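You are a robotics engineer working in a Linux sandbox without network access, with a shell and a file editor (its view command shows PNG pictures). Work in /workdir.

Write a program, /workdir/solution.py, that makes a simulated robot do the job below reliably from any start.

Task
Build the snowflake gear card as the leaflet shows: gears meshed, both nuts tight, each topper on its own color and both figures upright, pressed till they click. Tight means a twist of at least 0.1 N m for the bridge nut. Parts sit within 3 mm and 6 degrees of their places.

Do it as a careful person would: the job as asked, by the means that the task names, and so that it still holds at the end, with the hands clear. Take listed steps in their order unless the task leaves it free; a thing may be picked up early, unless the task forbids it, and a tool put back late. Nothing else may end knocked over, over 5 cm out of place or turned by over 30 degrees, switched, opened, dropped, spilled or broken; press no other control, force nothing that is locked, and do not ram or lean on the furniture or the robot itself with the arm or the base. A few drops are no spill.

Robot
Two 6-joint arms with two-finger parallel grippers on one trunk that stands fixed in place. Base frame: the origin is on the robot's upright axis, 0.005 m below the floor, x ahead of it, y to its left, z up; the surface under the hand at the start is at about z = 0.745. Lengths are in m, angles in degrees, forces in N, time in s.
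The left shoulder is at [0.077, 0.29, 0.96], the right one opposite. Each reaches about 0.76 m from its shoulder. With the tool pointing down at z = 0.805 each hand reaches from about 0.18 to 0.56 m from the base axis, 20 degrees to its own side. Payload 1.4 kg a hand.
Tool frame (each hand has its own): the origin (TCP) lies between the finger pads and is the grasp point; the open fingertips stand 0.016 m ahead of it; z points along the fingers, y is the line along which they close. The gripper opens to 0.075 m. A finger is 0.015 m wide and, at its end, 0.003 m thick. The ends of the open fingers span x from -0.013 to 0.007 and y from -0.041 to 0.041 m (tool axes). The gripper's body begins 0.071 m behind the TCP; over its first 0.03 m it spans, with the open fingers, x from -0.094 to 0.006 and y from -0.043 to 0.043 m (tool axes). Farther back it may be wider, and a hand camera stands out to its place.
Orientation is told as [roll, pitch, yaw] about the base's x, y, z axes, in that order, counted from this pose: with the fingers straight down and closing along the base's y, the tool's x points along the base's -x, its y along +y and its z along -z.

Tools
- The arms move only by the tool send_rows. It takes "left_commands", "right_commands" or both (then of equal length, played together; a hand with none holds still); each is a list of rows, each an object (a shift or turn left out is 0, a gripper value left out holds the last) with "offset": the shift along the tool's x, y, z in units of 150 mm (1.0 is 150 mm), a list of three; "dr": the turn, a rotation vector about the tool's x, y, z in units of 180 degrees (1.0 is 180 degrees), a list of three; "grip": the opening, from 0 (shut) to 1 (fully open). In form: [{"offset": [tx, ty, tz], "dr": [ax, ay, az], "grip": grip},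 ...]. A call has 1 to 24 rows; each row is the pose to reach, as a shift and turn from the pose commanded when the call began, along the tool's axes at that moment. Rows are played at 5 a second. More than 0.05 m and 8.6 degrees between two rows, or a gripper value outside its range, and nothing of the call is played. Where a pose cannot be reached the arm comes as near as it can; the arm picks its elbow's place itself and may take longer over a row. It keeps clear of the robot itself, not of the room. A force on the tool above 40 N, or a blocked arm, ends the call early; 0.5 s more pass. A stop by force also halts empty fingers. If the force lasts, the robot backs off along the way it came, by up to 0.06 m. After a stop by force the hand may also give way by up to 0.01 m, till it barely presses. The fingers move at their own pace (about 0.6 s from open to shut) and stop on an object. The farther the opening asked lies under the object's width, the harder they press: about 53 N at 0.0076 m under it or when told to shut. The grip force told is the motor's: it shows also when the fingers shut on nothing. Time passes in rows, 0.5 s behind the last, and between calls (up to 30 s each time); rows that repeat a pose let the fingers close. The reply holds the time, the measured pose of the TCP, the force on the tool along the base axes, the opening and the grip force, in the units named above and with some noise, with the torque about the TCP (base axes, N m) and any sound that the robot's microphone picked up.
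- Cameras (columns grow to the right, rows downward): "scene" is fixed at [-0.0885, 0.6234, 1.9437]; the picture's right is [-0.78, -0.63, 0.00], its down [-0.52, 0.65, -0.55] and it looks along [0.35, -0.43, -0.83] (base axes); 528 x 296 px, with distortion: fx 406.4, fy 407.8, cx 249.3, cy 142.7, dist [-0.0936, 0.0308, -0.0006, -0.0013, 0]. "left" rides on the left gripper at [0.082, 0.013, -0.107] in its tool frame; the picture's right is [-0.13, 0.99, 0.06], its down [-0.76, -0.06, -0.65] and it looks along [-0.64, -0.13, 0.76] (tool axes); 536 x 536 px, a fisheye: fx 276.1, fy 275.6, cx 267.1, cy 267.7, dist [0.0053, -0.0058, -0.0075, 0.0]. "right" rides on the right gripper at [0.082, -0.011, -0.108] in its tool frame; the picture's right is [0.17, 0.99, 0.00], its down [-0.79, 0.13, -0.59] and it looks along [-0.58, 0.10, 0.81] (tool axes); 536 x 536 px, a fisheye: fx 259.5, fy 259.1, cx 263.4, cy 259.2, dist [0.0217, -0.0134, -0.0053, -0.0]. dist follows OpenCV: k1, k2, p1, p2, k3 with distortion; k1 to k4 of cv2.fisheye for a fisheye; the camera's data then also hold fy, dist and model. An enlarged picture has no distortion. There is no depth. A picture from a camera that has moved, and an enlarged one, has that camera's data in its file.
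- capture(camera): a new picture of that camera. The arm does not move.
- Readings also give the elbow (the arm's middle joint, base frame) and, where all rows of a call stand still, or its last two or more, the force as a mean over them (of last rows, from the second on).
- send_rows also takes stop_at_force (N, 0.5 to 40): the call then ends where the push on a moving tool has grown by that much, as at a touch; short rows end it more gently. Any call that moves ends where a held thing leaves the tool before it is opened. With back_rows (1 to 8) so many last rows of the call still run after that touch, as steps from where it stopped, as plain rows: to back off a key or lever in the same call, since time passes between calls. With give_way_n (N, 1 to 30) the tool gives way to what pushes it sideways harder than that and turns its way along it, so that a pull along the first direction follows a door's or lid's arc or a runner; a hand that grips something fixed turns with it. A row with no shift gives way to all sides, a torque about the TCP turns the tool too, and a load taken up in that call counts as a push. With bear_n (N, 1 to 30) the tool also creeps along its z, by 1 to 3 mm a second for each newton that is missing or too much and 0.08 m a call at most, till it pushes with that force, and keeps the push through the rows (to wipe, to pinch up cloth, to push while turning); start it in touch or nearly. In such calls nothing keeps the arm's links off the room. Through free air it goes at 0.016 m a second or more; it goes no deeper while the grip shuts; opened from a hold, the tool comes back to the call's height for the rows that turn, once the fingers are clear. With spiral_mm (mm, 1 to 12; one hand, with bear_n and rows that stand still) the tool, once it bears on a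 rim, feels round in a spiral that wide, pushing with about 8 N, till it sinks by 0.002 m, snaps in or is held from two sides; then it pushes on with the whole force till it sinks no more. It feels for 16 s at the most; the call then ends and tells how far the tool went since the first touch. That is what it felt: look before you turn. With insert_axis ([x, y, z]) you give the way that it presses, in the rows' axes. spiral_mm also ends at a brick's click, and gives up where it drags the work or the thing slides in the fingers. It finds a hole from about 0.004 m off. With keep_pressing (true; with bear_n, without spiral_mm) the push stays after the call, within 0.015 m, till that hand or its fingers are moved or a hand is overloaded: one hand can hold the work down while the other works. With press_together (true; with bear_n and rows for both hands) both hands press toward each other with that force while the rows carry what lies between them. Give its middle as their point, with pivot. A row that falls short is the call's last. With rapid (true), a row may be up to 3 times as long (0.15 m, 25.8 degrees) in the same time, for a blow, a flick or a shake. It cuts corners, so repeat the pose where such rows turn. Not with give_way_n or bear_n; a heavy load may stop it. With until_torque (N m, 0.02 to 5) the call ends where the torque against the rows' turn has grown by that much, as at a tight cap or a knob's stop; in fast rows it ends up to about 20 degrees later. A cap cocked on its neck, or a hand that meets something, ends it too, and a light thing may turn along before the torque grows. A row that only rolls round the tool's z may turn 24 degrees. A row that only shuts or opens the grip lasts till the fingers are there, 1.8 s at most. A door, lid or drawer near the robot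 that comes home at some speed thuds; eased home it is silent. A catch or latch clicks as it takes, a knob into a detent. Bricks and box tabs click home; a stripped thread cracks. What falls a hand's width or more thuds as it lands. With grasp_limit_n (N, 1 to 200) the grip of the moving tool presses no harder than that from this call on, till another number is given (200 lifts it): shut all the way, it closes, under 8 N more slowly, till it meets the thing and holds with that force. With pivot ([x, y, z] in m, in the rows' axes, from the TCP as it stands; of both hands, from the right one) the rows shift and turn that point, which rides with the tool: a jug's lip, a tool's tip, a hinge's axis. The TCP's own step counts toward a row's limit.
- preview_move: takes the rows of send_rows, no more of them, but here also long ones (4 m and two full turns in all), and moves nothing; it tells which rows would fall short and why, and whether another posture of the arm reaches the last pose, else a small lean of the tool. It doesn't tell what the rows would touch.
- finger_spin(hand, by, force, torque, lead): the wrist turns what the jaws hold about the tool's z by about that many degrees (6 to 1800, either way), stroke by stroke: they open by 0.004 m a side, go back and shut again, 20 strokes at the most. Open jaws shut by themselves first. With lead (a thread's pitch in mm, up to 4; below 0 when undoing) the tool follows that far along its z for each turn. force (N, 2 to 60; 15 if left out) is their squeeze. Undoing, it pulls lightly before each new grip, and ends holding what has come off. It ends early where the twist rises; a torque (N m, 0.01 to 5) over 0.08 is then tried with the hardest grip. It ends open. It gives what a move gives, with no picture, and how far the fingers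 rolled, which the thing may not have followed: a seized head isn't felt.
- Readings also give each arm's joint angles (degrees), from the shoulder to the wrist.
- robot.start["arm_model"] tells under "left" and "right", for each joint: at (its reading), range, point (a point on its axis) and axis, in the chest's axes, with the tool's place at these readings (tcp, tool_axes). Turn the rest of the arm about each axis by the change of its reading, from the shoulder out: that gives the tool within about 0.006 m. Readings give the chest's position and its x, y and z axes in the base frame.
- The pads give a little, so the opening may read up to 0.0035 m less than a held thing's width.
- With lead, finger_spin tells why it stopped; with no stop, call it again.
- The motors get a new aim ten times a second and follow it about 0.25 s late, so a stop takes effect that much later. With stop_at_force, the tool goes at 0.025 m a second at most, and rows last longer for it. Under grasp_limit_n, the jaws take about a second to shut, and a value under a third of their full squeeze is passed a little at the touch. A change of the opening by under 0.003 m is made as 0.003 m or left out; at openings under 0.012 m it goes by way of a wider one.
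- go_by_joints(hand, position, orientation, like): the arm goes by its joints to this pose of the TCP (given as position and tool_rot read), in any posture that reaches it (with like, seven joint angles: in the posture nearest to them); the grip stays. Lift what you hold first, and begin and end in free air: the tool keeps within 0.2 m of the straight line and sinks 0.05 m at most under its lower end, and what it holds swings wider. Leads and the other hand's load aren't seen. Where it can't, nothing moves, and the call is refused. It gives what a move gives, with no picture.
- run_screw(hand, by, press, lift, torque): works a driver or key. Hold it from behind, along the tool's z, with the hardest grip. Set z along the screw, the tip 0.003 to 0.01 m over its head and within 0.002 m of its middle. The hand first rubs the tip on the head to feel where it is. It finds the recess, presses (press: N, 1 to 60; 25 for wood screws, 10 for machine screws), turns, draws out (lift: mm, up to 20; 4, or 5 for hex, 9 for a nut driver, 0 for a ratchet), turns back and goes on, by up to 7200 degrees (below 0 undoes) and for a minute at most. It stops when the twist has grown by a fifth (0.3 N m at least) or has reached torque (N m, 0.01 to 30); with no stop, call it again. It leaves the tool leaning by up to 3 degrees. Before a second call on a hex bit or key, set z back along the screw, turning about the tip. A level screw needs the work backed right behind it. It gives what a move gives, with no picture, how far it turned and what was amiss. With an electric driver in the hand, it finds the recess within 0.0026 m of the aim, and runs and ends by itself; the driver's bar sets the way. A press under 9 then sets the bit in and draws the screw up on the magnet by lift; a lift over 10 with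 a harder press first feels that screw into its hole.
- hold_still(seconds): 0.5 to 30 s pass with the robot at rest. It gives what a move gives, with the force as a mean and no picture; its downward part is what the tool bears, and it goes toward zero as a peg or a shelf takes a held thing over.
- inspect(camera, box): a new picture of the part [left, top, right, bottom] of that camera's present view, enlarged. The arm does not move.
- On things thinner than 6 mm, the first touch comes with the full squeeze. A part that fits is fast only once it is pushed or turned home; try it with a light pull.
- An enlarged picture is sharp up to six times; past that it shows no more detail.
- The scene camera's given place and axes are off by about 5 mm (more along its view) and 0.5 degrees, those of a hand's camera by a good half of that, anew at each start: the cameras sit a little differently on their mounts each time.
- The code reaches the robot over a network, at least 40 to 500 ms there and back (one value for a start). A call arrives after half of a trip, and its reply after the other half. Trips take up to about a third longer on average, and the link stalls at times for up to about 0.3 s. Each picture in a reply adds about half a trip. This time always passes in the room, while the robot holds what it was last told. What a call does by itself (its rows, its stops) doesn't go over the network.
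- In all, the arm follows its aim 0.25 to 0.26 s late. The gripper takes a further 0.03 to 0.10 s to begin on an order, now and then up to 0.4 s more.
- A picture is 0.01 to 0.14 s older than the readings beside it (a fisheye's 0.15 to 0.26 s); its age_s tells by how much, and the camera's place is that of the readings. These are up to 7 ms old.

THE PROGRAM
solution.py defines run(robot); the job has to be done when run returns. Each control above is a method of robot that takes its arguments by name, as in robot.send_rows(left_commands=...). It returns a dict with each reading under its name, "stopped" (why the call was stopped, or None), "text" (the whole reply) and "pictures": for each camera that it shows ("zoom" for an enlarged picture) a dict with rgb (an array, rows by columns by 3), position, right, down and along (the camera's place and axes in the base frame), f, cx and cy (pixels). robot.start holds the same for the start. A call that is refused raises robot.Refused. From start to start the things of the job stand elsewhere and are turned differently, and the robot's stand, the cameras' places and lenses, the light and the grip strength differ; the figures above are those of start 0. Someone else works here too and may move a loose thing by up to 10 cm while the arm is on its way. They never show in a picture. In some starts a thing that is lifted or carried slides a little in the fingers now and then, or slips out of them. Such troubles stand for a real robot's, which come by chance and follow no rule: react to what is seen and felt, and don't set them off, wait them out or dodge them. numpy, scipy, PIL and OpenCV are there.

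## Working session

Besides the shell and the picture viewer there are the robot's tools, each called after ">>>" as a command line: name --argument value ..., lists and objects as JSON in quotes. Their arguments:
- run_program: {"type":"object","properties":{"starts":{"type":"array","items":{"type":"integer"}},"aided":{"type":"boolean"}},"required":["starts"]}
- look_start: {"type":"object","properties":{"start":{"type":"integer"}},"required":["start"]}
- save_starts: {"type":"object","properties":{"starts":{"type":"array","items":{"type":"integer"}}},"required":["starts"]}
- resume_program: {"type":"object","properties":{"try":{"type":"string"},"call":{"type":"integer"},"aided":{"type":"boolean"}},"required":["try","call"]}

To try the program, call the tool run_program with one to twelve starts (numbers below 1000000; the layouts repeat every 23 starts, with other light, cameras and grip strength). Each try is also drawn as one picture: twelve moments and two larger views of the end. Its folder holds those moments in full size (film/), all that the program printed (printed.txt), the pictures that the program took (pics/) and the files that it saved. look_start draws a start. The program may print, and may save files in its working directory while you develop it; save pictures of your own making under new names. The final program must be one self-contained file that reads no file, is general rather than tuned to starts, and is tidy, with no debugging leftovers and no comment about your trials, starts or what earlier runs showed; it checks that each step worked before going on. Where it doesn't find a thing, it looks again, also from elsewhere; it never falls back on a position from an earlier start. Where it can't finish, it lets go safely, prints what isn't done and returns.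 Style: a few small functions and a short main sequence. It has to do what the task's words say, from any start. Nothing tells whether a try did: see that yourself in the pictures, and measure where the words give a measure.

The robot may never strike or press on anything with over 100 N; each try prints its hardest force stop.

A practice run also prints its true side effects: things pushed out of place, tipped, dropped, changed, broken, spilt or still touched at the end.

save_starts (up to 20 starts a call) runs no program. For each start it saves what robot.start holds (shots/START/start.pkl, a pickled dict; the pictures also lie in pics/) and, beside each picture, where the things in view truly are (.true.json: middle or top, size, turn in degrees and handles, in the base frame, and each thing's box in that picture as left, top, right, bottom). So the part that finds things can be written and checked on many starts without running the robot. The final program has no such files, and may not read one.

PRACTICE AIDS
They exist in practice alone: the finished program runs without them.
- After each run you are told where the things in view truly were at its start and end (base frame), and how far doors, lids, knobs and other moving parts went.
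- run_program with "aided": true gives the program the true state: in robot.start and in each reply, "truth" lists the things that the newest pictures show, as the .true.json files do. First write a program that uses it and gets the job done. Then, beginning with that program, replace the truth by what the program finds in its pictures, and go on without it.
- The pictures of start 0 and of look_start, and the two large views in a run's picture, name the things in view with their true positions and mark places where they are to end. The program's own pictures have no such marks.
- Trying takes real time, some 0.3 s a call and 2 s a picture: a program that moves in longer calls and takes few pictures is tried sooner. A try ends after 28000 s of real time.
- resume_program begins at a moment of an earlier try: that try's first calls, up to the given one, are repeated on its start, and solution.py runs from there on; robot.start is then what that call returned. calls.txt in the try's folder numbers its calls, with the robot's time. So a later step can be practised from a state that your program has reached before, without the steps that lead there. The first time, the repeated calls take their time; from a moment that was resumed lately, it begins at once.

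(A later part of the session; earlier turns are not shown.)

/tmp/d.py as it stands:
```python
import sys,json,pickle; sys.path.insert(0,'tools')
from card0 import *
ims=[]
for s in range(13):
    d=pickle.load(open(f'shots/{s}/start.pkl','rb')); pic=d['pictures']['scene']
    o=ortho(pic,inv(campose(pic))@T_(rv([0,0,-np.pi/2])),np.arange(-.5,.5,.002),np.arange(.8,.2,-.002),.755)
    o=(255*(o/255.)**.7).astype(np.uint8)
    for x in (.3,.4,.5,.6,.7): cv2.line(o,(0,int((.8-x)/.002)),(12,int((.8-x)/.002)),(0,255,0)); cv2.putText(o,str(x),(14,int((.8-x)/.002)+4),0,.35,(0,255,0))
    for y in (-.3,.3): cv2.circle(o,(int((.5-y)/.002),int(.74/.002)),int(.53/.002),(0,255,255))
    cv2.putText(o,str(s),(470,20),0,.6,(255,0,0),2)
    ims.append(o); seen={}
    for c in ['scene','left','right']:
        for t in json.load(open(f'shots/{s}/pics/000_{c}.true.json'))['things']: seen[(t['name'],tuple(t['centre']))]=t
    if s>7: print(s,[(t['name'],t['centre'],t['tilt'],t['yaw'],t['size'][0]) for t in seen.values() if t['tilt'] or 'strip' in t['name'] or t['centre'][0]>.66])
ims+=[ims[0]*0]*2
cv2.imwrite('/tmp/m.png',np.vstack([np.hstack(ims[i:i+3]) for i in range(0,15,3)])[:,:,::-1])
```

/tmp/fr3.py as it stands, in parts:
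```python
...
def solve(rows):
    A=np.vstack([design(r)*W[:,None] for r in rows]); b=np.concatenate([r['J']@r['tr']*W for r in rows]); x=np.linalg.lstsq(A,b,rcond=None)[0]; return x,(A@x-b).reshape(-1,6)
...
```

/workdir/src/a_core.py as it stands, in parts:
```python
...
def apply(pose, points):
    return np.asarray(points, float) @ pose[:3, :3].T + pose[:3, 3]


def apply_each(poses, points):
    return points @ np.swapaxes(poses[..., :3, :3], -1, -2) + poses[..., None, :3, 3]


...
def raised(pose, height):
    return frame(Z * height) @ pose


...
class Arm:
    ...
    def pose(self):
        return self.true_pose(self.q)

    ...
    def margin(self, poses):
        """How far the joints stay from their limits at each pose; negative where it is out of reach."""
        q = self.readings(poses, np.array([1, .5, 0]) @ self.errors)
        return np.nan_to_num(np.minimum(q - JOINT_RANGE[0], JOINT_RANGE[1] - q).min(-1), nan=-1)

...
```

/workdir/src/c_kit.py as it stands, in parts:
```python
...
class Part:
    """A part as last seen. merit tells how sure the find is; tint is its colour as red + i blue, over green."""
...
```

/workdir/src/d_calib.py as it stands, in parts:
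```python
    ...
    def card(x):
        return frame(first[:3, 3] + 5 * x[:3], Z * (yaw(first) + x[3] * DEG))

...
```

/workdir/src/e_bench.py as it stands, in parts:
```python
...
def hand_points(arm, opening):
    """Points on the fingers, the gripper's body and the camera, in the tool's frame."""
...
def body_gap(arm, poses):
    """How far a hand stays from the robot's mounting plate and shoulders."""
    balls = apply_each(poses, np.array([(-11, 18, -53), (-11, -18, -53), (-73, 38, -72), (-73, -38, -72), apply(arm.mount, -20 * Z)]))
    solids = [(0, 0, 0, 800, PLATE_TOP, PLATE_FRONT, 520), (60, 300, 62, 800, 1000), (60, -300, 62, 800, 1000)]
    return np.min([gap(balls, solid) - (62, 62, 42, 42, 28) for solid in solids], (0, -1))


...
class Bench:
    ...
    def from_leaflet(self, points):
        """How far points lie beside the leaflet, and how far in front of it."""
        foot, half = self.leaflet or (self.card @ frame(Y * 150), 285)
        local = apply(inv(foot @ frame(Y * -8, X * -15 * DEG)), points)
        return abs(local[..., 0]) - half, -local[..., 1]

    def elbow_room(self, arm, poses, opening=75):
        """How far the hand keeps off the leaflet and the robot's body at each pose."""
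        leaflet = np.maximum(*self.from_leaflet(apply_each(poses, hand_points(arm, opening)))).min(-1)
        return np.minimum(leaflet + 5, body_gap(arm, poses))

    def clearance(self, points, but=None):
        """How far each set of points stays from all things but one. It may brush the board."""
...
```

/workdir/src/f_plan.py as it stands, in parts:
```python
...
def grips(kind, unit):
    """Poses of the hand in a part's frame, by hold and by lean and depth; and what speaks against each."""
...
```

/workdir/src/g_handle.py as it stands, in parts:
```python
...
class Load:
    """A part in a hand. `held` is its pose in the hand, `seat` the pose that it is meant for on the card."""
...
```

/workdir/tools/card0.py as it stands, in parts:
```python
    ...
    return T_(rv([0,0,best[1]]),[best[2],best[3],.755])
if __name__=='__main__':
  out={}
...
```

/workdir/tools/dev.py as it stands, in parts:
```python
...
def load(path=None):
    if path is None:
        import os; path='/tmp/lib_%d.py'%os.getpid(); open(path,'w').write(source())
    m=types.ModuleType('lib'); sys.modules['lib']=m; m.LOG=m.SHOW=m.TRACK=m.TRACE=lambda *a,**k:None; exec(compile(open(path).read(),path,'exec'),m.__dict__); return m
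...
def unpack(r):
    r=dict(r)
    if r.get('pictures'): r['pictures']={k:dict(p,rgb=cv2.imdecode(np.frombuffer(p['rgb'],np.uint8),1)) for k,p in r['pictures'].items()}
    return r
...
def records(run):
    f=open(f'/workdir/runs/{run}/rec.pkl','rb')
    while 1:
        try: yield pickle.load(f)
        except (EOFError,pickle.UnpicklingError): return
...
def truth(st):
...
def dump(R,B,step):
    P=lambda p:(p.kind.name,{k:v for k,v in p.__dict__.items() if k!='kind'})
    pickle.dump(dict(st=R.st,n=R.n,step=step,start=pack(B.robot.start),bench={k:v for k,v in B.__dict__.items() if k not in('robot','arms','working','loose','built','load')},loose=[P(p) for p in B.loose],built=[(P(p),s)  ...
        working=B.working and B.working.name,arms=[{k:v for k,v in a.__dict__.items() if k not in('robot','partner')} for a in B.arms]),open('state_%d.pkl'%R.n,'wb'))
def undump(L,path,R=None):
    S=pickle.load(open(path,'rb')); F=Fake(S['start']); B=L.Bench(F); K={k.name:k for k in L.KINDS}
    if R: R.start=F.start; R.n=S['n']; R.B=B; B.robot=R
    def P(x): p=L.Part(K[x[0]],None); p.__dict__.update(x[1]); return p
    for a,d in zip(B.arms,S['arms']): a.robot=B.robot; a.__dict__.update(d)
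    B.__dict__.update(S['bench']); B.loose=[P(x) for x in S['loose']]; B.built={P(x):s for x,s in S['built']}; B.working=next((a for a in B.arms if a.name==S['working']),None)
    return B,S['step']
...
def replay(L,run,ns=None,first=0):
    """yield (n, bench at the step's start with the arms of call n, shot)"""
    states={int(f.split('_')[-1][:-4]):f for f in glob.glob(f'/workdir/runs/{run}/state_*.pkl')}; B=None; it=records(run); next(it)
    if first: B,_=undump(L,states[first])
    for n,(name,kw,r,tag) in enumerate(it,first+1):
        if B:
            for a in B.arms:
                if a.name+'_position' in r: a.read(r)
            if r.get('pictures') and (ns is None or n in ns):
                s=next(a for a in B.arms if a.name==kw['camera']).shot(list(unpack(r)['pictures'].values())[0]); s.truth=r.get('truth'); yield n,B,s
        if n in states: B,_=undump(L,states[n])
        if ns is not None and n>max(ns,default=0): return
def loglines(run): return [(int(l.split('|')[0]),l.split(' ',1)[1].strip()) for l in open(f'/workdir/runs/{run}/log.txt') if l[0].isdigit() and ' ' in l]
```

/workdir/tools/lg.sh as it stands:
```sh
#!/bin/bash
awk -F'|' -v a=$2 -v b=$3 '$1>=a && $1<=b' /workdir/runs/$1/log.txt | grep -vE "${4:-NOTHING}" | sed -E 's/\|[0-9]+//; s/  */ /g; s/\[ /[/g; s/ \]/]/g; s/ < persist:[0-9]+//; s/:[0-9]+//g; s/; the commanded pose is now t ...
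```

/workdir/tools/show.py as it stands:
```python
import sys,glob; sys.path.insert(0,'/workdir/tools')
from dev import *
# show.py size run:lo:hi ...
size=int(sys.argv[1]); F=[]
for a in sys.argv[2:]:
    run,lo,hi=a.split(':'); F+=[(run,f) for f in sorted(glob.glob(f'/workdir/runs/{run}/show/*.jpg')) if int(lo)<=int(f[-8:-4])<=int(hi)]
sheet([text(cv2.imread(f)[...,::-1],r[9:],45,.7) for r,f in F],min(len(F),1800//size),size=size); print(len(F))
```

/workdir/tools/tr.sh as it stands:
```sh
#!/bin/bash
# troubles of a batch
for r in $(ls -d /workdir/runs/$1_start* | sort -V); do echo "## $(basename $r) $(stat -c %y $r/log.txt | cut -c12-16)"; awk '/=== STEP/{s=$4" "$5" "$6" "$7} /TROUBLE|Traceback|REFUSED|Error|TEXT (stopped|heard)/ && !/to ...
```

```bash
cd /workdir && grep -h "TEXT" runs/032_start*/log.txt | sed -E 's/^[0-9|]+ //; s/[0-9.]+/N/g' | sort | uniq -c | sort -rn | cut -c1-260; grep -h -B3 -A2 "out of reach" runs/032_start*/log.txt | grep -v TROUBLE | cut -c1-220 | head -30
```

```text
    224 TEXT stops so far: N, the hardest at N N
     36 TEXT heard: snap
     17 TEXT stopped in row N (left hand): the torque grew by the amount asked; the commanded pose is now the measured one
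      9 TEXT stopped in row N (right hand): the torque grew by the amount asked; the commanded pose is now the measured one
      3 TEXT stopped in row N (left hand): the held thing left the tool; the commanded pose is now the measured one
      2 TEXT right hand out of reach, approached as far as the arm can: row N (row N: the arm can't take that pose from this posture; short by N m and N degrees)
      2 TEXT right hand out of reach, approached as far as the arm can: row N (row N: joint N at its end (N is at the shoulder); short by N m and N degrees)
      1 TEXT stopped in row N (right hand): the held thing left the tool; the commanded pose is now the measured one
      1 TEXT stopped in row N (right hand): the force on the tool passed its limit at N N (the readings are from after the stop); the commanded pose is now the measured one
665|1146    at [ 1.03 -1.1  -2.32] 0.26
666|1147    at [ 1.07 -1.38 -2.22] 0.26
667|1148    at [ 1.28 -1.66 -3.05] 0.35
668|1150 TEXT right hand out of reach, approached as far as the arm can: row 1 (row 1: the arm can't take that pose from this posture; short by 0.0 m and 3.0 degrees)
681|1176   card 0.88 [ 1.38  0.36 -1.71] tilt 0.5
681|1176 STROKE PLAN 6.0 lean 10 span 180
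--
395|720   track 0.81 5 [-1.45  1.25 -0.34] [-1.08 -0.16 -2.45] tilt 6.4
395|720   seen [  -1.29 -255.65    7.26] [  1.18  -9.25 163.08]
395|720   carry 2.1
396|724 TEXT right hand out of reach, approached as far as the arm can: row 13 (row 13: joint 4 at its end (1 is at the shoulder); short by 0.007 m and 5.0 degrees)
398|726   carry inf
404|734 TEXT right hand out of reach, approached as far as the arm can: row 4 (row 4: joint 4 at its end (1 is at the shoulder); short by 0.009 m and 0.0 degrees)
411|749   card 0.94 [ 0.03 -0.18  0.15] tilt 0.1
414|760   track 0.13 3 [ 3.41 -1.15 -4.05] [ 1.07  5.14 -2.6 ] tilt 6.0
--
1063|1896   track 0.88 5 [ 0.17 -0.25  3.94] [-2.29 -4.5   1.92] tilt 4.1
1063|1896   seen [ 0.31  4.46 38.66] [-1.99 -3.54  1.48]
1064|1900    lower 25 [17.25  2.65 27.74] bias [-0.  -0.  -2.5]
1065|1902 TEXT right hand out of reach, approached as far as the arm can: row 1 (row 1: the arm can't take that pose from this posture; short by 0.0 m and 5.0 degrees)
1077|1924   card 0.07 [-0.41  1.36  0.41] tilt 0.4
1077|1924   card 0.15 [  1.71   0.12 -10.4 ] tilt 4.2
```

```bash
cd /workdir && cat > /tmp/h.py <<'E'
import sys,re; sys.path.insert(0,'/workdir/tools')
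from dev import *
import collections
H=collections.defaultdict(list); A=collections.defaultdict(list)
for st in range(12):
    step=None
    for n,l in loglines(f'032_start{st}'):
        if l.startswith('CALIB'): u=float(l.split()[1])
        if l.startswith('=== STEP'): step=l.split(' cpu')[0].split()[-1] if 'tight' not in l else None
        if step and l.startswith('at '): H[step].append(float(re.findall(r'-?\d+\.\d*',l)[2]))
        if step and l.startswith('ON after'): A[step].append(int(l.split()[-1]))
for k in H: print(k,sorted(collections.Counter(np.round(H[k]).astype(int).tolist()).items()),'\n   attempts',sorted(collections.Counter(A[k]).items()))
E
python /tmp/h.py
```

```text
gear [(-2, 1), (-1, 5), (0, 31), (1, 34), (2, 12), (3, 3), (4, 2), (5, 4), (6, 1), (7, 1), (8, 1), (10, 9), (11, 20), (12, 15), (13, 6)] 
   attempts [(0, 51), (1, 10), (2, 7), (3, 3)]
spacer [(-1, 2), (0, 13), (1, 7), (7, 2), (8, 4), (10, 2), (11, 3), (14, 2), (15, 9), (16, 17), (17, 5), (18, 2), (20, 1), (22, 1), (23, 1), (26, 2), (27, 2), (28, 1)] 
   attempts [(0, 8), (1, 7), (2, 4), (3, 2), (6, 1)]
strip [(-1, 7), (0, 3), (1, 1), (2, 3), (3, 6), (4, 2)] 
   attempts [(0, 9), (1, 2)]
nut [(4, 1), (5, 6), (6, 4), (7, 6), (8, 1), (10, 4), (11, 5), (12, 16), (13, 1)] 
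   attempts [(0, 16), (1, 1), (7, 1)]
topper [(-6, 1), (-4, 3), (-3, 6), (-2, 2), (-1, 4), (0, 6), (1, 16), (2, 9), (3, 7), (4, 6), (5, 2), (8, 1), (9, 15), (10, 15), (11, 13), (12, 1), (14, 1), (15, 1), (17, 1)] 
   attempts [(0, 45), (1, 1), (2, 1)]
man [(2, 2), (3, 1)] 
   attempts [(0, 2)]
mug [(2, 1)] 
   attempts [(0, 1)]
```

```bash
cd /workdir && cat > /tmp/fr4.py <<'E'
import pickle,numpy as np
from numpy.linalg import norm
np.set_printoptions(suppress=True,linewidth=200,precision=2); DEG=np.pi/180
rows=[r for r in pickle.load(open('/tmp/fr.pkl','rb')) if norm(r['err'][:3])<7]
W=np.array([1,1,1,150,150,150])
print('lever',np.percentile([r['lev'][1:4] for r in rows],[2,50,98],axis=0).T.tolist())
for name,terms in dict(const=lambda r,j:(r['lead'][j],1),fr=lambda r,j:(r['lead'][j],r['lead'][j]*abs(r['lev'][j]),1),full=lambda r,j:(r['lead'][j],r['lead'][j]*abs(r['lev'][j]),1,r['lev'][j])).items():
    def design(r): return np.array([r['J'][:,j]*v*DEG for j in(1,2,3) for v in terms(r,j)]+[r['J'][:,j]*r['lead'][j]*DEG for j in(0,4,5)]).T
    A=np.vstack([design(r)*W[:,None] for r in rows]); b=np.concatenate([r['J']@r['tr']*W for r in rows]); x=np.linalg.lstsq(A,b,rcond=None)[0]; res=(A@x-b).reshape(-1,6)
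    m=np.array([r['by']=='lower' for r in rows]); far=np.array([r['q'][2]<-30*DEG for r in rows])
    print(name,x,'\n  lower',res[m].mean(0)[:3],res[m].std(0)[:3],'lift',res[~m].mean(0)[:3],res[~m].std(0)[:3],'far',far.sum(),res[m&far].mean(0)[:3],res[m&far].std(0)[:3])
E
python /tmp/fr4.py
```

```text
lever [[0.4796489698406313, 0.8765974009158246, 1.1302268475064368], [0.32899826923367775, 0.5060492039297427, 0.644228313046797], [-0.020836341252025842, 0.05051984404734179, 0.16569529287840526]]
const [ 0.98 -0.19  0.46 -0.06  0.43 -0.06  0.15  0.27  0.23] 
  lower [-0.12  0.04  0.1 ] [0.85 0.68 1.3 ] lift [0.05 0.07 0.06] [0.73 0.7  1.5 ] far 254 [0.19 0.03 0.55] [0.86 0.75 1.51]
fr [ 0.66  0.25 -0.19  0.05  1.12 -0.04  0.45  1.42 -0.06  0.15  0.27  0.23] 
  lower [-0.16  0.09  0.11] [0.75 0.69 1.25] lift [0.1  0.06 0.04] [0.67 0.65 1.27] far 254 [-0.27  0.13 -0.18] [0.85 0.79 1.48]
full [ 0.71  0.21  0.12 -0.3   0.01  1.17 -0.19  0.18  0.45  1.34 -0.02  0.08  0.15  0.27  0.23] 
  lower [-0.1   0.09  0.05] [0.75 0.68 1.22] lift [ 0.14  0.05 -0.  ] [0.67 0.65 1.23] far 254 [-0.2   0.12  0.16] [0.85 0.77 1.46]
```

```bash
cd /workdir && W=160 tools/lg.sh 032_start4 215 330 | head -50; ls runs/032_start4 | head -30
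```

```text
215 === STEP 4 pink gear cpu 37
217 track 0.92 5 [7.47 1.29 -8.64] [0.4 0.24 0.07] tilt 0.8
217 WAY pink gear inf inf
217 PICK pink gear None inf left lean -45 [732.95 323.33 748.23]
217 TROUBLE 0 pick < fit_part < fit_gear the part cannot be taken
227 card 0.97 [0.48 -2.49 0.11] tilt 0.3
230 track 0.91 3 [0.03 -2.45 0.53] [-0.02 -0.13 -0.15] tilt 0.8
230 WAY pink gear inf inf
230 PICK pink gear None inf left lean -45 [732.98 320.88 748.76]
230 TROUBLE 1 pick < fit_part < fit_gear the part cannot be taken
240 card 0.97 [0.26 -0.02 0.09] tilt 0.2
243 track 0.91 3 [0.06 -0.4 0.06] [-0.06 -0.01 -0.05] tilt 0.7
243 WAY pink gear inf inf
243 PICK pink gear None inf left lean -45 [733.04 320.48 748.82]
243 TROUBLE 2 pick < fit_part < fit_gear the part cannot be taken
253 card 0.97 [-0.37 0.19 0.] tilt 0.2
256 track 0.91 3 [-2.26 0.43 2.16] [0.11 -0.66 0.23] tilt 1.0
256 WAY pink gear inf inf
256 PICK pink gear None inf left lean -45 [730.79 320.91 750.98]
256 TROUBLE 3 pick < fit_part < fit_gear the part cannot be taken
266 card 0.97 [-0.02 -0.4 -0.] tilt 0.2
269 track 0.90 3 [2.52 -0.97 -2.4] [-0.04 0.66 -0.23] tilt 0.8
269 WAY pink gear inf inf
269 PICK pink gear None inf left lean -45 [733.31 319.94 748.58]
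269 TROUBLE 4 pick < fit_part < fit_gear the part cannot be taken
279 card 0.97 [0.03 0.37 0.12] tilt 0.2
282 track 0.92 3 [-2.76 1.21 2.12] [0.02 -0.61 0.27] tilt 1.0
282 WAY pink gear inf inf
282 PICK pink gear None inf left lean -45 [730.56 321.15 750.69]
282 TROUBLE 5 pick < fit_part < fit_gear the part cannot be taken
292 card 0.97 [0.15 -0. 0.28] tilt 0.2
295 track 0.91 3 [2.73 -1.43 -1.87] [-0.05 0.67 -0.28] tilt 0.8
295 WAY pink gear inf inf
295 PICK pink gear None inf left lean -45 [733.29 319.72 748.82]
295 TROUBLE 6 pick < fit_part < fit_gear the part cannot be taken
305 card 0.96 [0.06 -0.31 -0.16] tilt 0.3
308 track 0.92 3 [-2.8 2.3 2.13] [0.06 -0.66 0.29] tilt 1.0
308 WAY pink gear inf inf
308 PICK pink gear None inf left lean -45 [730.49 322.02 750.95]
308 TROUBLE 7 pick < fit_part < fit_gear the part cannot be taken
318 card 0.96 [-0.05 0.26 -0.29] tilt 0.3
326 END
calls.txt
film
film.png
follow.pkl
lib.py
log.txt
printed.txt
rec.pkl
show
solution.py
state_108.pkl
state_147.pkl
state_166.pkl
state_195.pkl
state_215.pkl
```

```bash
cd /workdir && ls shots/4/pics; python - <<'E'
import sys; sys.path.insert(0,'/workdir/tools')
from dev import *
for t in truth(4): print(t['name'],np.array(t['centre'])*1000)
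E
```

```text
000_left.json
000_left.png
000_left.true.json
000_right.json
000_right.png
000_right.true.json
000_scene.json
000_scene.png
000_scene.true.json
red gear [311. 322. 759.]
green gear [368. 354. 757.]
yellow gear [486. 318. 759.]
blue gear [566. 219. 759.]
pink gear [724. 319. 753.]
teal gear [438. 342. 758.]
steel spacer [446. 247. 753.]
steel spacer [ 371. -367.  747.]
white bridge strip [343.  -3. 759.]
red snowflake topper [ 451. -274.  758.]
green snowflake topper [ 378. -280.  753.]
yellow snowflake topper [ 684. -226.  747.]
blue snowflake topper [ 587. -304.  753.]
pink snowflake topper [ 595. -222.  753.]
teal snowflake topper [ 536. -314.  753.]
bridge nut [ 471. -186.  753.]
bridge nut [ 457. -368.  747.]
```

View /workdir/runs/032_start4/film.png

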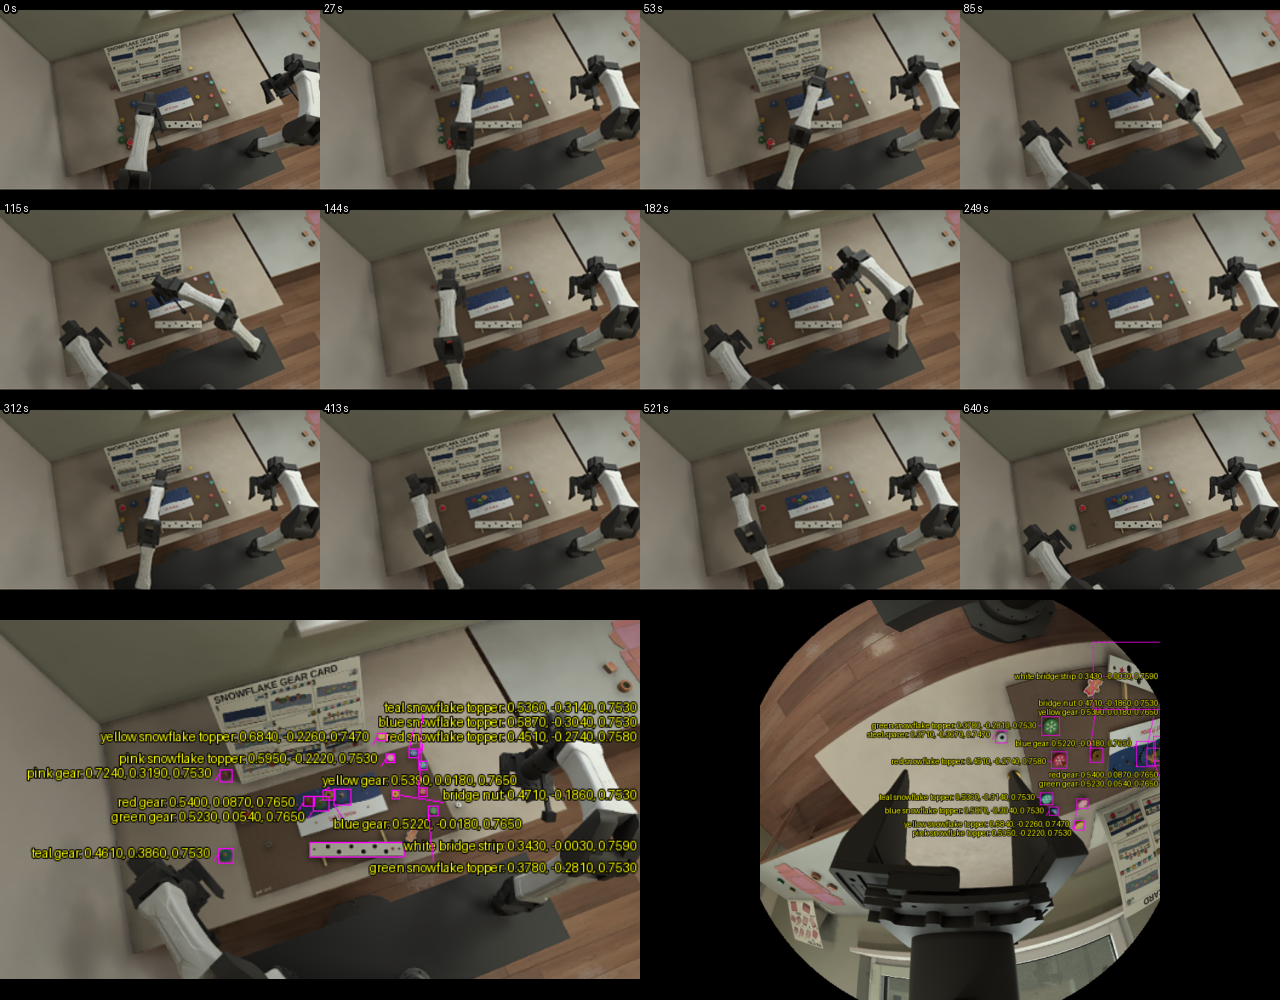

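```bash
cd /workdir && cat > /tmp/s4.py <<'E'
import sys; sys.path.insert(0,'/workdir/tools')
from dev import *
L=load(); from lib import *
B,_=undump(L,'/workdir/runs/032_start4/state_215.pkl'); p=next(p for p in B.loose if p.kind is GEARS[4]); a=B.arms[0]
print(B.unit,B.card[:3,3],B.leaflet[0][:3,3],yaw(B.leaflet[0])/DEG,B.leaflet[1],a.drift,a.fade,a.errors/DEG,p.pose[:3,3])
p.pose[:3,3]=(733,321,748.7)
P=p.pose@grips(p.kind,B.unit)[0]; op=p.kind.holds[0,4]*B.unit+7
m0=a.margin(P)/DEG; m1=a.margin(raised(P,40))/DEG; air=B.elbow_room(a,P,op); room=B.clearance(apply_each(P,hand_points(a,op)),p)
print('leaflet',B.from_leaflet(p.pose[:3,3]))
for h in(22,23,0,1,2):
  for l in range(26,38,2): print(h*15,round(LEANS[l//2]/DEG),'%.1f %.1f air %.1f room %.1f'%(m0[h,l],m1[h,l],air[h,l],room[h,l]),a.solve(P[h,l])/DEG)
E
python /tmp/s4.py
```

```text
1.3290248626486478 [510.92  -0.16 764.91] [664.17  61.79 758.56] -91.86005428785526 225.0 [25.95  7.44  7.22] 65.17031191318932 [[ 0.16 -1.16 -0.1   4.78 -1.44  2.86]
 [-0.    1.2   0.88  0.74  1.77 -0.  ]
 [-0.18  0.01  0.02 -0.   -0.1  -0.04]] [725.48 322.03 756.86]
leaflet (np.float64(36.305847185625225), np.float64(-68.59816966346955))
330 20 -57.3 -57.3 air -26.0 room 7.3 [  1.63    nan    nan    nan  -8.87 -31.32]
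330 25 -57.3 -57.3 air -21.8 room 7.3 [  2.35    nan    nan    nan -11.5  -31.18]
330 30 -57.3 -57.3 air -17.3 room 7.3 [  3.1     nan    nan    nan -14.16 -30.83]
330 35 -57.3 -57.3 air -12.7 room 7.3 [  3.86    nan    nan    nan -16.85 -30.25]
330 40 -57.3 -57.3 air -8.0 room 7.3 [  4.64    nan    nan    nan -19.54 -29.43]
330 45 -57.3 -57.3 air -2.9 room 7.3 [  5.8     nan    nan    nan -22.45 -28.65]
345 20 -57.3 -57.3 air -15.4 room 7.3 [  1.28    nan    nan    nan  -3.99 -16.65]
345 25 -57.3 -57.3 air -12.6 room 7.3 [  1.64    nan    nan    nan  -5.31 -16.55]
345 30 -57.3 -57.3 air -10.2 room 7.3 [  2.02    nan    nan    nan  -6.66 -16.33]
345 35 -57.3 -57.3 air -8.2 room 7.3 [  2.42    nan    nan    nan  -8.02 -16.  ]
345 40 -57.3 -57.3 air -6.1 room 7.3 [  3.13    nan    nan    nan  -9.57 -15.78]
345 45 21.7 17.8 air -3.9 room 7.3 [  3.62  72.96 -44.57 -77.74 -10.09 -15.13]
0 20 -57.3 -57.3 air -8.0 room 7.3 [ 0.9    nan   nan   nan  1.22 -2.17]
0 25 -57.3 -57.3 air -8.8 room 7.3 [ 0.88   nan   nan   nan  1.29 -2.21]
0 30 -57.3 -57.3 air -6.9 room 7.3 [ 0.86   nan   nan   nan  1.35 -2.26]
0 35 -57.3 -57.3 air -7.9 room 7.3 [ 0.84   nan   nan   nan  1.41 -2.32]
0 40 -57.3 -57.3 air -3.9 room 7.3 [ 1.36   nan   nan   nan  1.12 -2.79]
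0 45 27.4 24.8 air -4.0 room 5.8 [  1.12  70.39 -38.77 -82.23   2.21  -2.59]
15 20 -57.3 -57.3 air -9.9 room 7.3 [ 0.52   nan   nan   nan  6.42 12.33]
15 25 -57.3 -57.3 air -12.0 room 7.3 [ 0.12   nan   nan   nan  7.87 12.15]
15 30 -57.3 -57.3 air -13.9 room 7.3 [-0.3    nan   nan   nan  9.34 11.85]
15 35 -57.3 -57.3 air -11.9 room 7.3 [-0.73   nan   nan   nan 10.82 11.41]
15 40 -57.3 -57.3 air -10.5 room 7.3 [-0.76   nan   nan   nan 12.02 10.49]
15 45 21.2 17.2 air -8.1 room 1.4 [ -1.19  73.24 -45.09 -77.35  14.37   9.87]
30 20 -57.3 -57.3 air -12.2 room 7.3 [ 0.18   nan   nan   nan 11.25 27.05]
30 25 -57.3 -57.3 air -15.7 room 7.3 [-0.58   nan   nan   nan 13.99 26.85]
30 30 -57.3 -57.3 air -19.0 room 7.3 [-1.36   nan   nan   nan 16.77 26.44]
30 35 -57.3 -57.3 air -22.2 room 7.3 [-2.16   nan   nan   nan 19.57 25.79]
30 40 -57.3 -57.3 air -23.8 room 7.3 [-2.96   nan   nan   nan 22.36 24.88]
30 45 -57.3 -57.3 air -20.7 room 7.3 [-3.08   nan   nan   nan 24.69 23.09]
```

```bash
cd /workdir && cat >> /tmp/s4.py <<'E'
print('----')
hp=hand_points(a,op)
for h in(22,23,0):
    s,f=B.from_leaflet(apply(P[h,36],hp)); m=np.maximum(s,f); i=m.argsort()[:3]; print(h,hp[i].tolist(),s[i],f[i],body_gap(a,P[h,36]))
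E
python /tmp/s4.py | sed -n '/----/,$p'; python tools/show.py 600 032_start4:217:230
```

```text
----
22 [[-94.0, -43.0, -71.0], [-44.0, -43.0, -71.0], [-60.0, -32.940835176533604, -60.0]] [-7.92  7.94  8.51] [-23.3   -1.79 -21.71] 426.00514011968653
23 [[-94.0, -43.0, -71.0], [-44.0, -43.0, -71.0], [-60.0, -32.940835176533604, -60.0]] [-8.89 -1.78  4.35] [-34.43 -10.07 -29.12] 408.82586689215486
0 [[-44.0, -43.0, -71.0], [-94.0, -43.0, -71.0], [7.0, -32.940835176533604, -60.0]] [-8.95 -6.86 -0.49] [-20.5  -45.42  -3.93] 401.60730487242586
2
```

View /tmp/m.png

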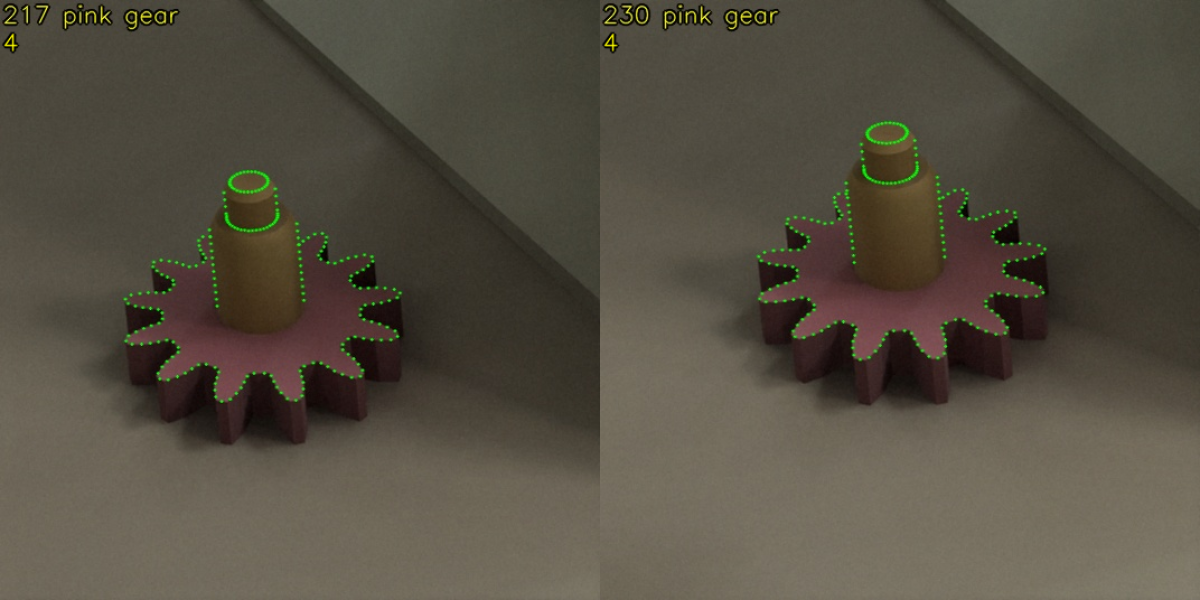

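```bash
cd /workdir && grep -n "=== STEP 1[01]\|=== STEP 9" runs/032_start2/log.txt; W=200 N=4 tools/tr.sh 032 | grep -A4 "start2 "; n=$(grep -m1 "not where it was" runs/032_start2/log.txt | cut -d'|' -f1); grep "not where it was" runs/032_start2/log.txt | cut -c1-60;  grep -B5 "sight:[0-9]* < pick" runs/032_start2/log.txt | cut -c1-140
```

```text
195:299|519 === STEP 9 left nut cpu 43
289:489|874 === STEP 10 tightening the left nut cpu 63
## 032_start2 18:14
[9 left nut] 304|528 TROUBLE 0 sight < pick < fit_part the part is not where it was
[9 left nut] 327|575 TROUBLE 1 find_card < fit_part the card is not to be seen
[9 left nut] 347|617 TROUBLE 2 sight < examine < clear_the_way < fit_part the part is not where it was
[9 left nut] 422|745 TROUBLE 3 find_card < fit_part the card is not to be seen
304|528 TROUBLE 0 sight:1190 < pick:1208 < fit_part:1416 < p
347|617 TROUBLE 2 sight:1190 < examine:1196 < clear_the_way:
299|519 === STEP 9 left nut cpu 43
302|525   track 0.95 3 [3.08 3.96 3.98] [ 0.62  0.51 -0.  ] tilt 0.6
302|525 WAY nut 5.2 inf
302|525 PICK nut None 5.2 right lean 40 [ 560.95 -333.55  761.97]
304|528   track 0.24 3 [0.04 1.25 1.65] [ 1.81 -5.74  0.  ] tilt 6.5
304|528 TROUBLE 0 sight:1190 < pick:1208 < fit_part:1416 < persist:1476 the part is not where it was
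```

```bash
cd /workdir && python tools/show.py 600 032_start2:302:304 032_start2:347:347; python - <<'E'
import sys; sys.path.insert(0,'/workdir/tools')
from dev import *
L=load(); from lib import *
for n,B,s in replay(L,'032_start2',{302,304,347}):
    print(n,s.pose[:3,3],[(t['name'],np.array(t['centre'])*1000) for t in s.truth or [] if 'nut' in t['name']], B.unit,B.card[:3,3],B.board[0][:3,3])
print([(p.kind.name,p.pose[:3,3]) for p in B.loose])
E
```

```text
3
302 [ 467.2  -332.36  946.91] [('bridge nut', array([ 561., -336.,  759.]))] 1.1946740048069646 [537.67 -17.56 765.77] [536.64 -19.71 759.94]
304 [ 421.72 -337.88  839.39] [('bridge nut', array([ 561., -336.,  759.]))] 1.1946740048069646 [537.67 -17.56 765.77] [536.64 -19.71 759.94]
347 [ 464.16 -351.03  960.99] [('bridge nut', array([ 562., -335.,  759.])), ('bridge nut', array([ 565., -354.,  764.]))] 1.1946740048069646 [537.67 -17.56 765.77] [536.64 -19.71 759.94]
[('topper', array([ 695.3 , -310.1 ,  754.21])), ('topper', array([634.86,  21.47, 757.98])), ('topper', array([ 363.85, -364.18,  758.4 ])), ('topper', array([ 631.32, -300.22,  757.37])), ('topper', array([ 551.01, -186.8 ,  758.4 ])), ('nut', array([ 557.87, -337.51,  757.99])), ('nut', array([ 428.34, -372.62,  758.29])), ('mug', array([408.15,  -5.3 , 759.41])), ('gingerbread man', array([ 502.42, -332.75,  760.33])), ('topper', array([ 646.12, -248.46,  757.59]))]
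```

View /tmp/m.png

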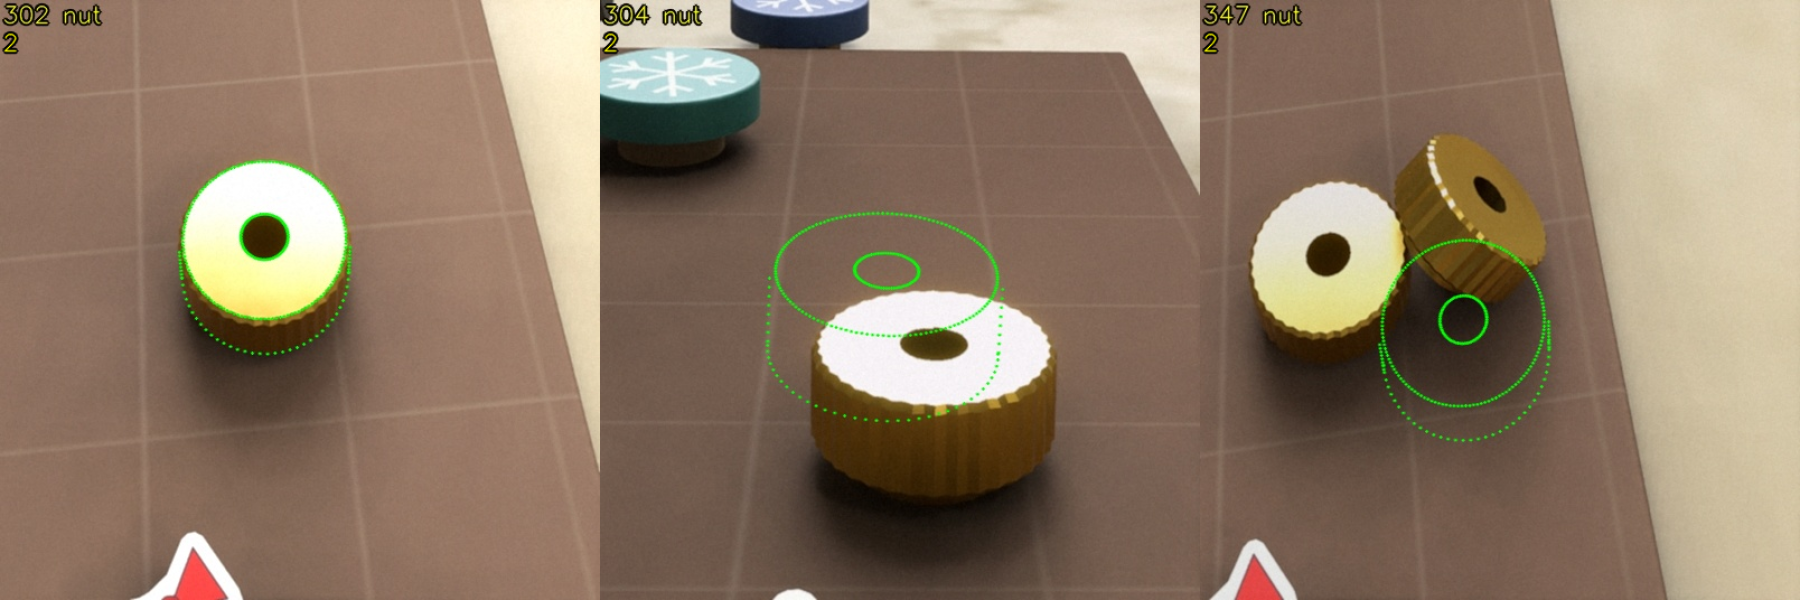

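```bash
cd /workdir && cat > /tmp/h2.py <<'E'
import sys,re; sys.path.insert(0,'/workdir/tools')
from dev import *
for run in sorted(glob.glob(f'runs/{sys.argv[1]}_start*')):
    run=run[5:]; step=None; looks=0; last=''
    for n,l in loglines(run):
        l=re.sub(r'\s+',' ',l)
        if l.startswith('PICK'): step=l[5:].split('[')[0]; looks=0
        if l.startswith('seen'):
            looks+=1; v=np.array(list(map(float,re.findall(r'-?\d+\.\d*',last))))
            if norm(v[1:4])>(1.5 if looks>1 else 4) or norm(v[4:7])>(3 if looks>1 else 9): print(run[9:],n,step,looks,last)
        if 'held thing' in l or 'thud' in l: print(run[9:],n,step,looks,l[:60])
        last=l; norm=np.linalg.norm
E
python /tmp/h2.py 032 | cut -c1-150
```

```text
0 251 spacer None 0.6 left lean 10  3 track 0.84 5 [ 0.03 -0.01 0.1 ] [ 0. -0.04 67.2 ] tilt 0.1
0 278 spacer None 0.6 right lean 10  4 track 0.72 5 [ 0.03 0.01 -0.06] [ -0.09 0.04 -22.97] tilt 0.1
0 409 nut None 0.8 left lean 10  1 track 0.73 5 [-0.14 1.04 -0.15] [ 0.77 -0.02 -117.66] tilt 0.4
1 186 blue gear None 1.0 left lean 15  2 track 0.95 3 [-0.74 0.73 -1.73] [ 0.05 0.18 -0.08] tilt 0.6
1 371 nut None 1.6 left lean 10  3 track 0.78 5 [ 0.53 0.03 -0.46] [ 0.06 -0.5 -61.21] tilt 0.7
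1 762 gingerbread man None 1.1 right lean 10  4 track 0.86 3 [ 0.05 -0.2 4.72] [-2.38 0. -0.11] tilt 4.5
1 788 gingerbread man None 0.9 right lean 10  1 track 0.86 3 [-1.85 0.08 -0.47] [-11.3 0.09 1.13] tilt 12.9
1 792 gingerbread man None 0.9 right lean 10  2 track 0.91 3 [-1.29 0.28 -0.62] [-4.55 2.03 11.06] tilt 6.4
1 818 gingerbread man None 0.9 right lean 10  1 track 0.87 3 [-1.06 -0.56 -0.45] [-10.08 0.04 1.21] tilt 11.9
1 822 gingerbread man None 0.9 right lean 10  2 track 0.92 3 [-1.29 0.41 -1.37] [-4.85 1.61 14.09] tilt 6.6
1 848 gingerbread man None 0.9 right lean 10  1 track 0.86 3 [-1.71 0.01 -0.07] [-11.12 -0.01 1. ] tilt 12.5
1 851 gingerbread man None 0.9 right lean 10  1 TEXT stopped in row 23 (right hand): the held thing left the
10 502 strip None 5.8 left lean 30  0 TEXT stopped in row 6 (left hand): the held thing left the t
10 504 strip None 5.8 left lean 30  0 TROUBLE 3 play:217 < follow:234 < glide:256 < lift:259 < pic
10 1063 topper pink 2.4 right lean 20  4 track 0.88 5 [ 0.17 -0.25 3.94] [-2.29 -4.5 1.92] tilt 4.1
10 1103 topper pink 0.3 right lean 10  4 track 0.90 5 [ 0.38 -0.27 3.58] [ 4.87 4.36 -178.09] tilt 4.5
10 1187 topper pink 0.5 right lean 15  4 track 0.38 3 [-0.39 1.25 0.7 ] [1.82 6.71 1.11] tilt 6.5
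11 268 spacer None 2.9 left lean 0  2 track 0.48 5 [ 0.14 -0.18 -0.22] [ -0.73 0.19 -52.46] tilt 1.0
11 850 topper green 1.2 right lean 20  2 track 0.89 3 [ 0.17 0.26 -0.03] [ 3.07 0.7 -0.2 ] tilt 2.4
11 864 topper green 1.2 right lean 20  4 track 0.88 5 [ 0.79 -0.28 5.26] [ -1.15 -2.38 116.77] tilt 2.1
11 893 topper green 0.9 right lean 15  2 track 0.86 3 [ 0.08 -0.09 0.03] [ 3.15 -0.42 -0.17] tilt 3.3
11 947 topper green 0.4 right lean 10  4 track 0.90 3 [-0.42 -0.47 1.45] [-6.33 0.88 1.87] tilt 6.9
11 977 topper green 0.5 right lean 5  1 track 0.86 5 [ 4.25 1.45 -0.76] [0.47 1.8 1.17] tilt 3.0
11 1072 topper green 7.4 right lean 5  2 track 0.89 3 [-0.37 -0.19 -0.02] [-4.37 3.11 -0.51] tilt 6.0
11 1103 topper green 0.5 right lean 10  2 track 0.94 3 [0.52 0.28 0.02] [5.35 4.34 0.55] tilt 6.7
3 316 strip None 9.1 left lean 40  0 TEXT stopped in row 6 (left hand): the held thing left the t
3 318 strip None 9.1 left lean 40  0 TROUBLE 0 play:217 < follow:234 < glide:256 < lift:259 < pic
3 371 strip None 8.4 left lean 35  1 TEXT stopped in row 9 (left hand): the held thing left the t
4 120 mug None 1.0 left lean 10  1 track 1.00 3 [ 3.41 -2.58 -0.21] [-0. 0.21 -9.74] tilt 1.4
7 263 spacer None 2.6 left lean -5  2 track 0.51 5 [-0.03 -0.11 0.16] [ -0.14 -0.03 -73.44] tilt 0.2
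7 266 spacer None 2.6 left lean -5  3 track 0.50 5 [ 0.02 0.03 -0.04] [ -0.03 -0.03 -73.62] tilt 0.0
8 264 spacer None 1.3 right lean 5  3 track 0.49 5 [ 0.03 -0. -0.25] [ -0.01 0.21 -23.61] tilt 0.1
8 269 spacer None 1.3 right lean 5  4 track 0.75 5 [0.09 0. 0.06] [ 0.05 -0.56 -23.71] tilt 0.6
8 274 spacer None 1.3 right lean 5  5 track 0.59 5 [-0.14 0.03 -0.06] [ 0.08 0.77 -23.54] tilt 0.6
8 562 nut None 2.8 right lean 5  4 track 0.43 5 [-0.3 -0.33 0.47] [-0.62 -0.19 25.46] tilt 0.8
8 854 topper green 0.9 right lean 10  4 track 0.84 3 [ 0.64 -0.73 0.71] [ 3.72 -4.71 -0.59] tilt 5.7
8 883 topper green 0.5 right lean 10  2 track 0.90 3 [0.29 0.18 0.19] [ 4.4 -1.28 -0.14] tilt 10.6
8 896 topper green 0.5 right lean 10  4 track 0.85 3 [ 0.72 -0.26 0.11] [ 5.77 -2. -0.44] tilt 6.4
8 926 topper green 0.6 right lean 10  2 track 0.90 3 [ 1.1 -0.21 -0.46] [ 6.49 -3.5 -0.29] tilt 7.0
9 180 yellow gear None 1.0 left lean 15  6 track 0.98 5 [ 0.1 -0.18 0.09] [ -0.27 1.14 -12.9 ] tilt 0.8
9 510 nut None 1.2 right lean 10  2 track 0.72 5 [ 0.11 0.1 -0.06] [ 0.45 -0.07 12.37] tilt 0.8
9 513 nut None 1.2 right lean 10  3 track 0.72 5 [ 0.11 0.12 -0.09] [ 0.43 -0.04 12.11] tilt 0.9
9 730 topper yellow 1.2 right lean 20  4 track 0.85 3 [ 0.54 -0.18 2.21] [ 0.24 -0.03 0.21] tilt 0.9
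9 772 topper yellow 1.2 right lean 20  4 track 0.85 3 [ 0.06 -0.05 2.37] [ 0.15 3.34 -0.28] tilt 3.4
9 802 topper yellow 0.9 right lean 15  2 track 0.82 3 [-0.01 0.12 -0.13] [ 4.84 -0.58 0.1 ] tilt 7.2
9 815 topper yellow 0.9 right lean 15  4 track 0.87 5 [-0.06 0.36 4.06] [-0.01 6.3 61.4 ] tilt 6.1
9 884 topper yellow 2.4 right lean 10  2 track 0.89 3 [0.49 0. 0.09] [ 3.81 -0.8 0.16] tilt 5.2
9 897 topper yellow 2.4 right lean 10  4 track 0.88 3 [ 1.05 -0.04 0.09] [ 5.25 -1.2 1.04] tilt 5.6
9 937 topper yellow 2.0 right lean 10  4 track 0.87 3 [-0.11 0.09 0.15] [-3.29 -0.17 0.09] tilt 3.3
```

```bash
cd /workdir && cp -r src /tmp/src_bak3 && cat > tools/snap.py <<'E'
"""replays a run with its own lib and notes the state at each see_card / track / nut_height call -> snaps.pkl"""
import sys,copy; sys.path.insert(0,'/workdir/tools')
from dev import *
class End(BaseException): pass
class Play:
    class Refused(Exception): pass
    def __init__(s,run): s.it=records(run); next(s.it); s.k=0
    def __getattr__(s,name):
        def call(**kw):
            s.n+=1
            while s.k<s.n:
                r=next(s.it,None); s.k+=1
                if r is None: raise End
            if r[0]!=name: print('diverged',s.n); raise End
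            if 'refused' in r[2]: raise s.Refused(r[2]['refused'])
            return unpack(r[2])
        return call
def make(run):
    L=load(f'/workdir/runs/{run}/lib.py'); R=Play(run); f=min(glob.glob(f'/workdir/runs/{run}/state_*.pkl'),key=lambda f:int(f.split('_')[-1][:-4])); B,_=undump(L,f,R); out=[]
    P=lambda p:(p.kind.name,{k:v for k,v in p.__dict__.items() if k!='kind'})
    def note(what,**k): out.append(dict(what=what,n=R.n+1,card=B.card,loose=[P(p) for p in B.loose],built=[(P(p),s) for p,s in B.built.items()],
        load=B.load and (B.load.arm.name,B.loose.index(B.load.part) if B.load.part in B.loose else None,B.load.held,B.load.seat),arms=[{k:getattr(a,k) for k in('q','slack','width')} for a in B.arms],**k))
    sc,tr,nh,sv=B.see_card,L.track,L.nut_height,L.survey
    B.see_card=lambda arm:(note('card',arm=arm.name),sc(arm))[1]
    L.track=lambda b,arm,part,*a,**k:(note('track',arm=arm.name,part=P(part),by=sys._getframe(1).f_code.co_name),tr(b,arm,part,*a,**k),out[-1].update(after=part.pose))[1]
    L.calibrate=lambda b:None; L.survey=lambda b:setattr(L,'survey',sv); L.Bench=lambda r:B
    try: L.run(R)
    except End: pass
    pickle.dump((f,out),open(f'/workdir/runs/{run}/snaps.pkl','wb')); print(run,len(out))
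def snaps(L,run,want):
    f,S=pickle.load(open(f'/workdir/runs/{run}/snaps.pkl','rb')); R=Play(run); B,_=undump(L,f,R); K={k.name:k for k in L.KINDS}
    def P(x): p=L.Part(K[x[0]],None); p.__dict__.update(x[1]); return p
    for s in S:
        if not want(s): continue
        R.n=s['n']-1; B.card=s['card']; B.loose=[P(x) for x in s['loose']]; B.built={P(x):t for x,t in s['built']}; A={a.name:a for a in B.arms}
        for a,d in zip(B.arms,s['arms']): a.__dict__.update(d)
        l=s['load']; B.load=L.Load(B,A[l[0]],B.loose[l[1]],l[2],l[3]) if l and l[1] is not None else None
        yield s,B,A[s['arm']],P(s['part']) if 'part' in s else None
if __name__=='__main__':
    for r in sys.argv[1:]: make(r)
E
(python tools/snap.py 032_start{0,2,3,5,7} > /tmp/o1 2>&1 &  python tools/snap.py 032_start{1,6,8,9,11} > /tmp/o2 2>&1; wait); cut -c1-100 /tmp/o1 /tmp/o2
```

```text
Stopped: the part is not where it was. Not done: blue topper, yellow topper, green topper, red toppe
032_start0 199
Stopped: the card is not to be seen. Not done: tightening the left nut, right nut, tightening the ri
032_start2 157
Stopped: the card is not to be seen. Not done: bridge strip, left nut, tightening the left nut, righ
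032_start3 126
The card is built.
032_start5 196
Stopped: it is nowhere to be seen. Not done: blue topper, yellow topper, green topper, red topper, g
032_start7 195
Stopped: it is nowhere to be seen. Not done: gingerbread man, mug.
032_start1 222
Stopped: the card is not to be seen. Not done: tightening the left nut, right nut, tightening the ri
032_start6 171
Stopped: it is nowhere to be seen. Not done: green topper, red topper, gingerbread man, mug.
032_start8 239
Stopped: the card is not to be seen. Not done: yellow topper, green topper, red topper, gingerbread 
032_start9 241
Stopped: the card is not to be seen. Not done: green topper, red topper, gingerbread man, mug.
032_start11 249
```

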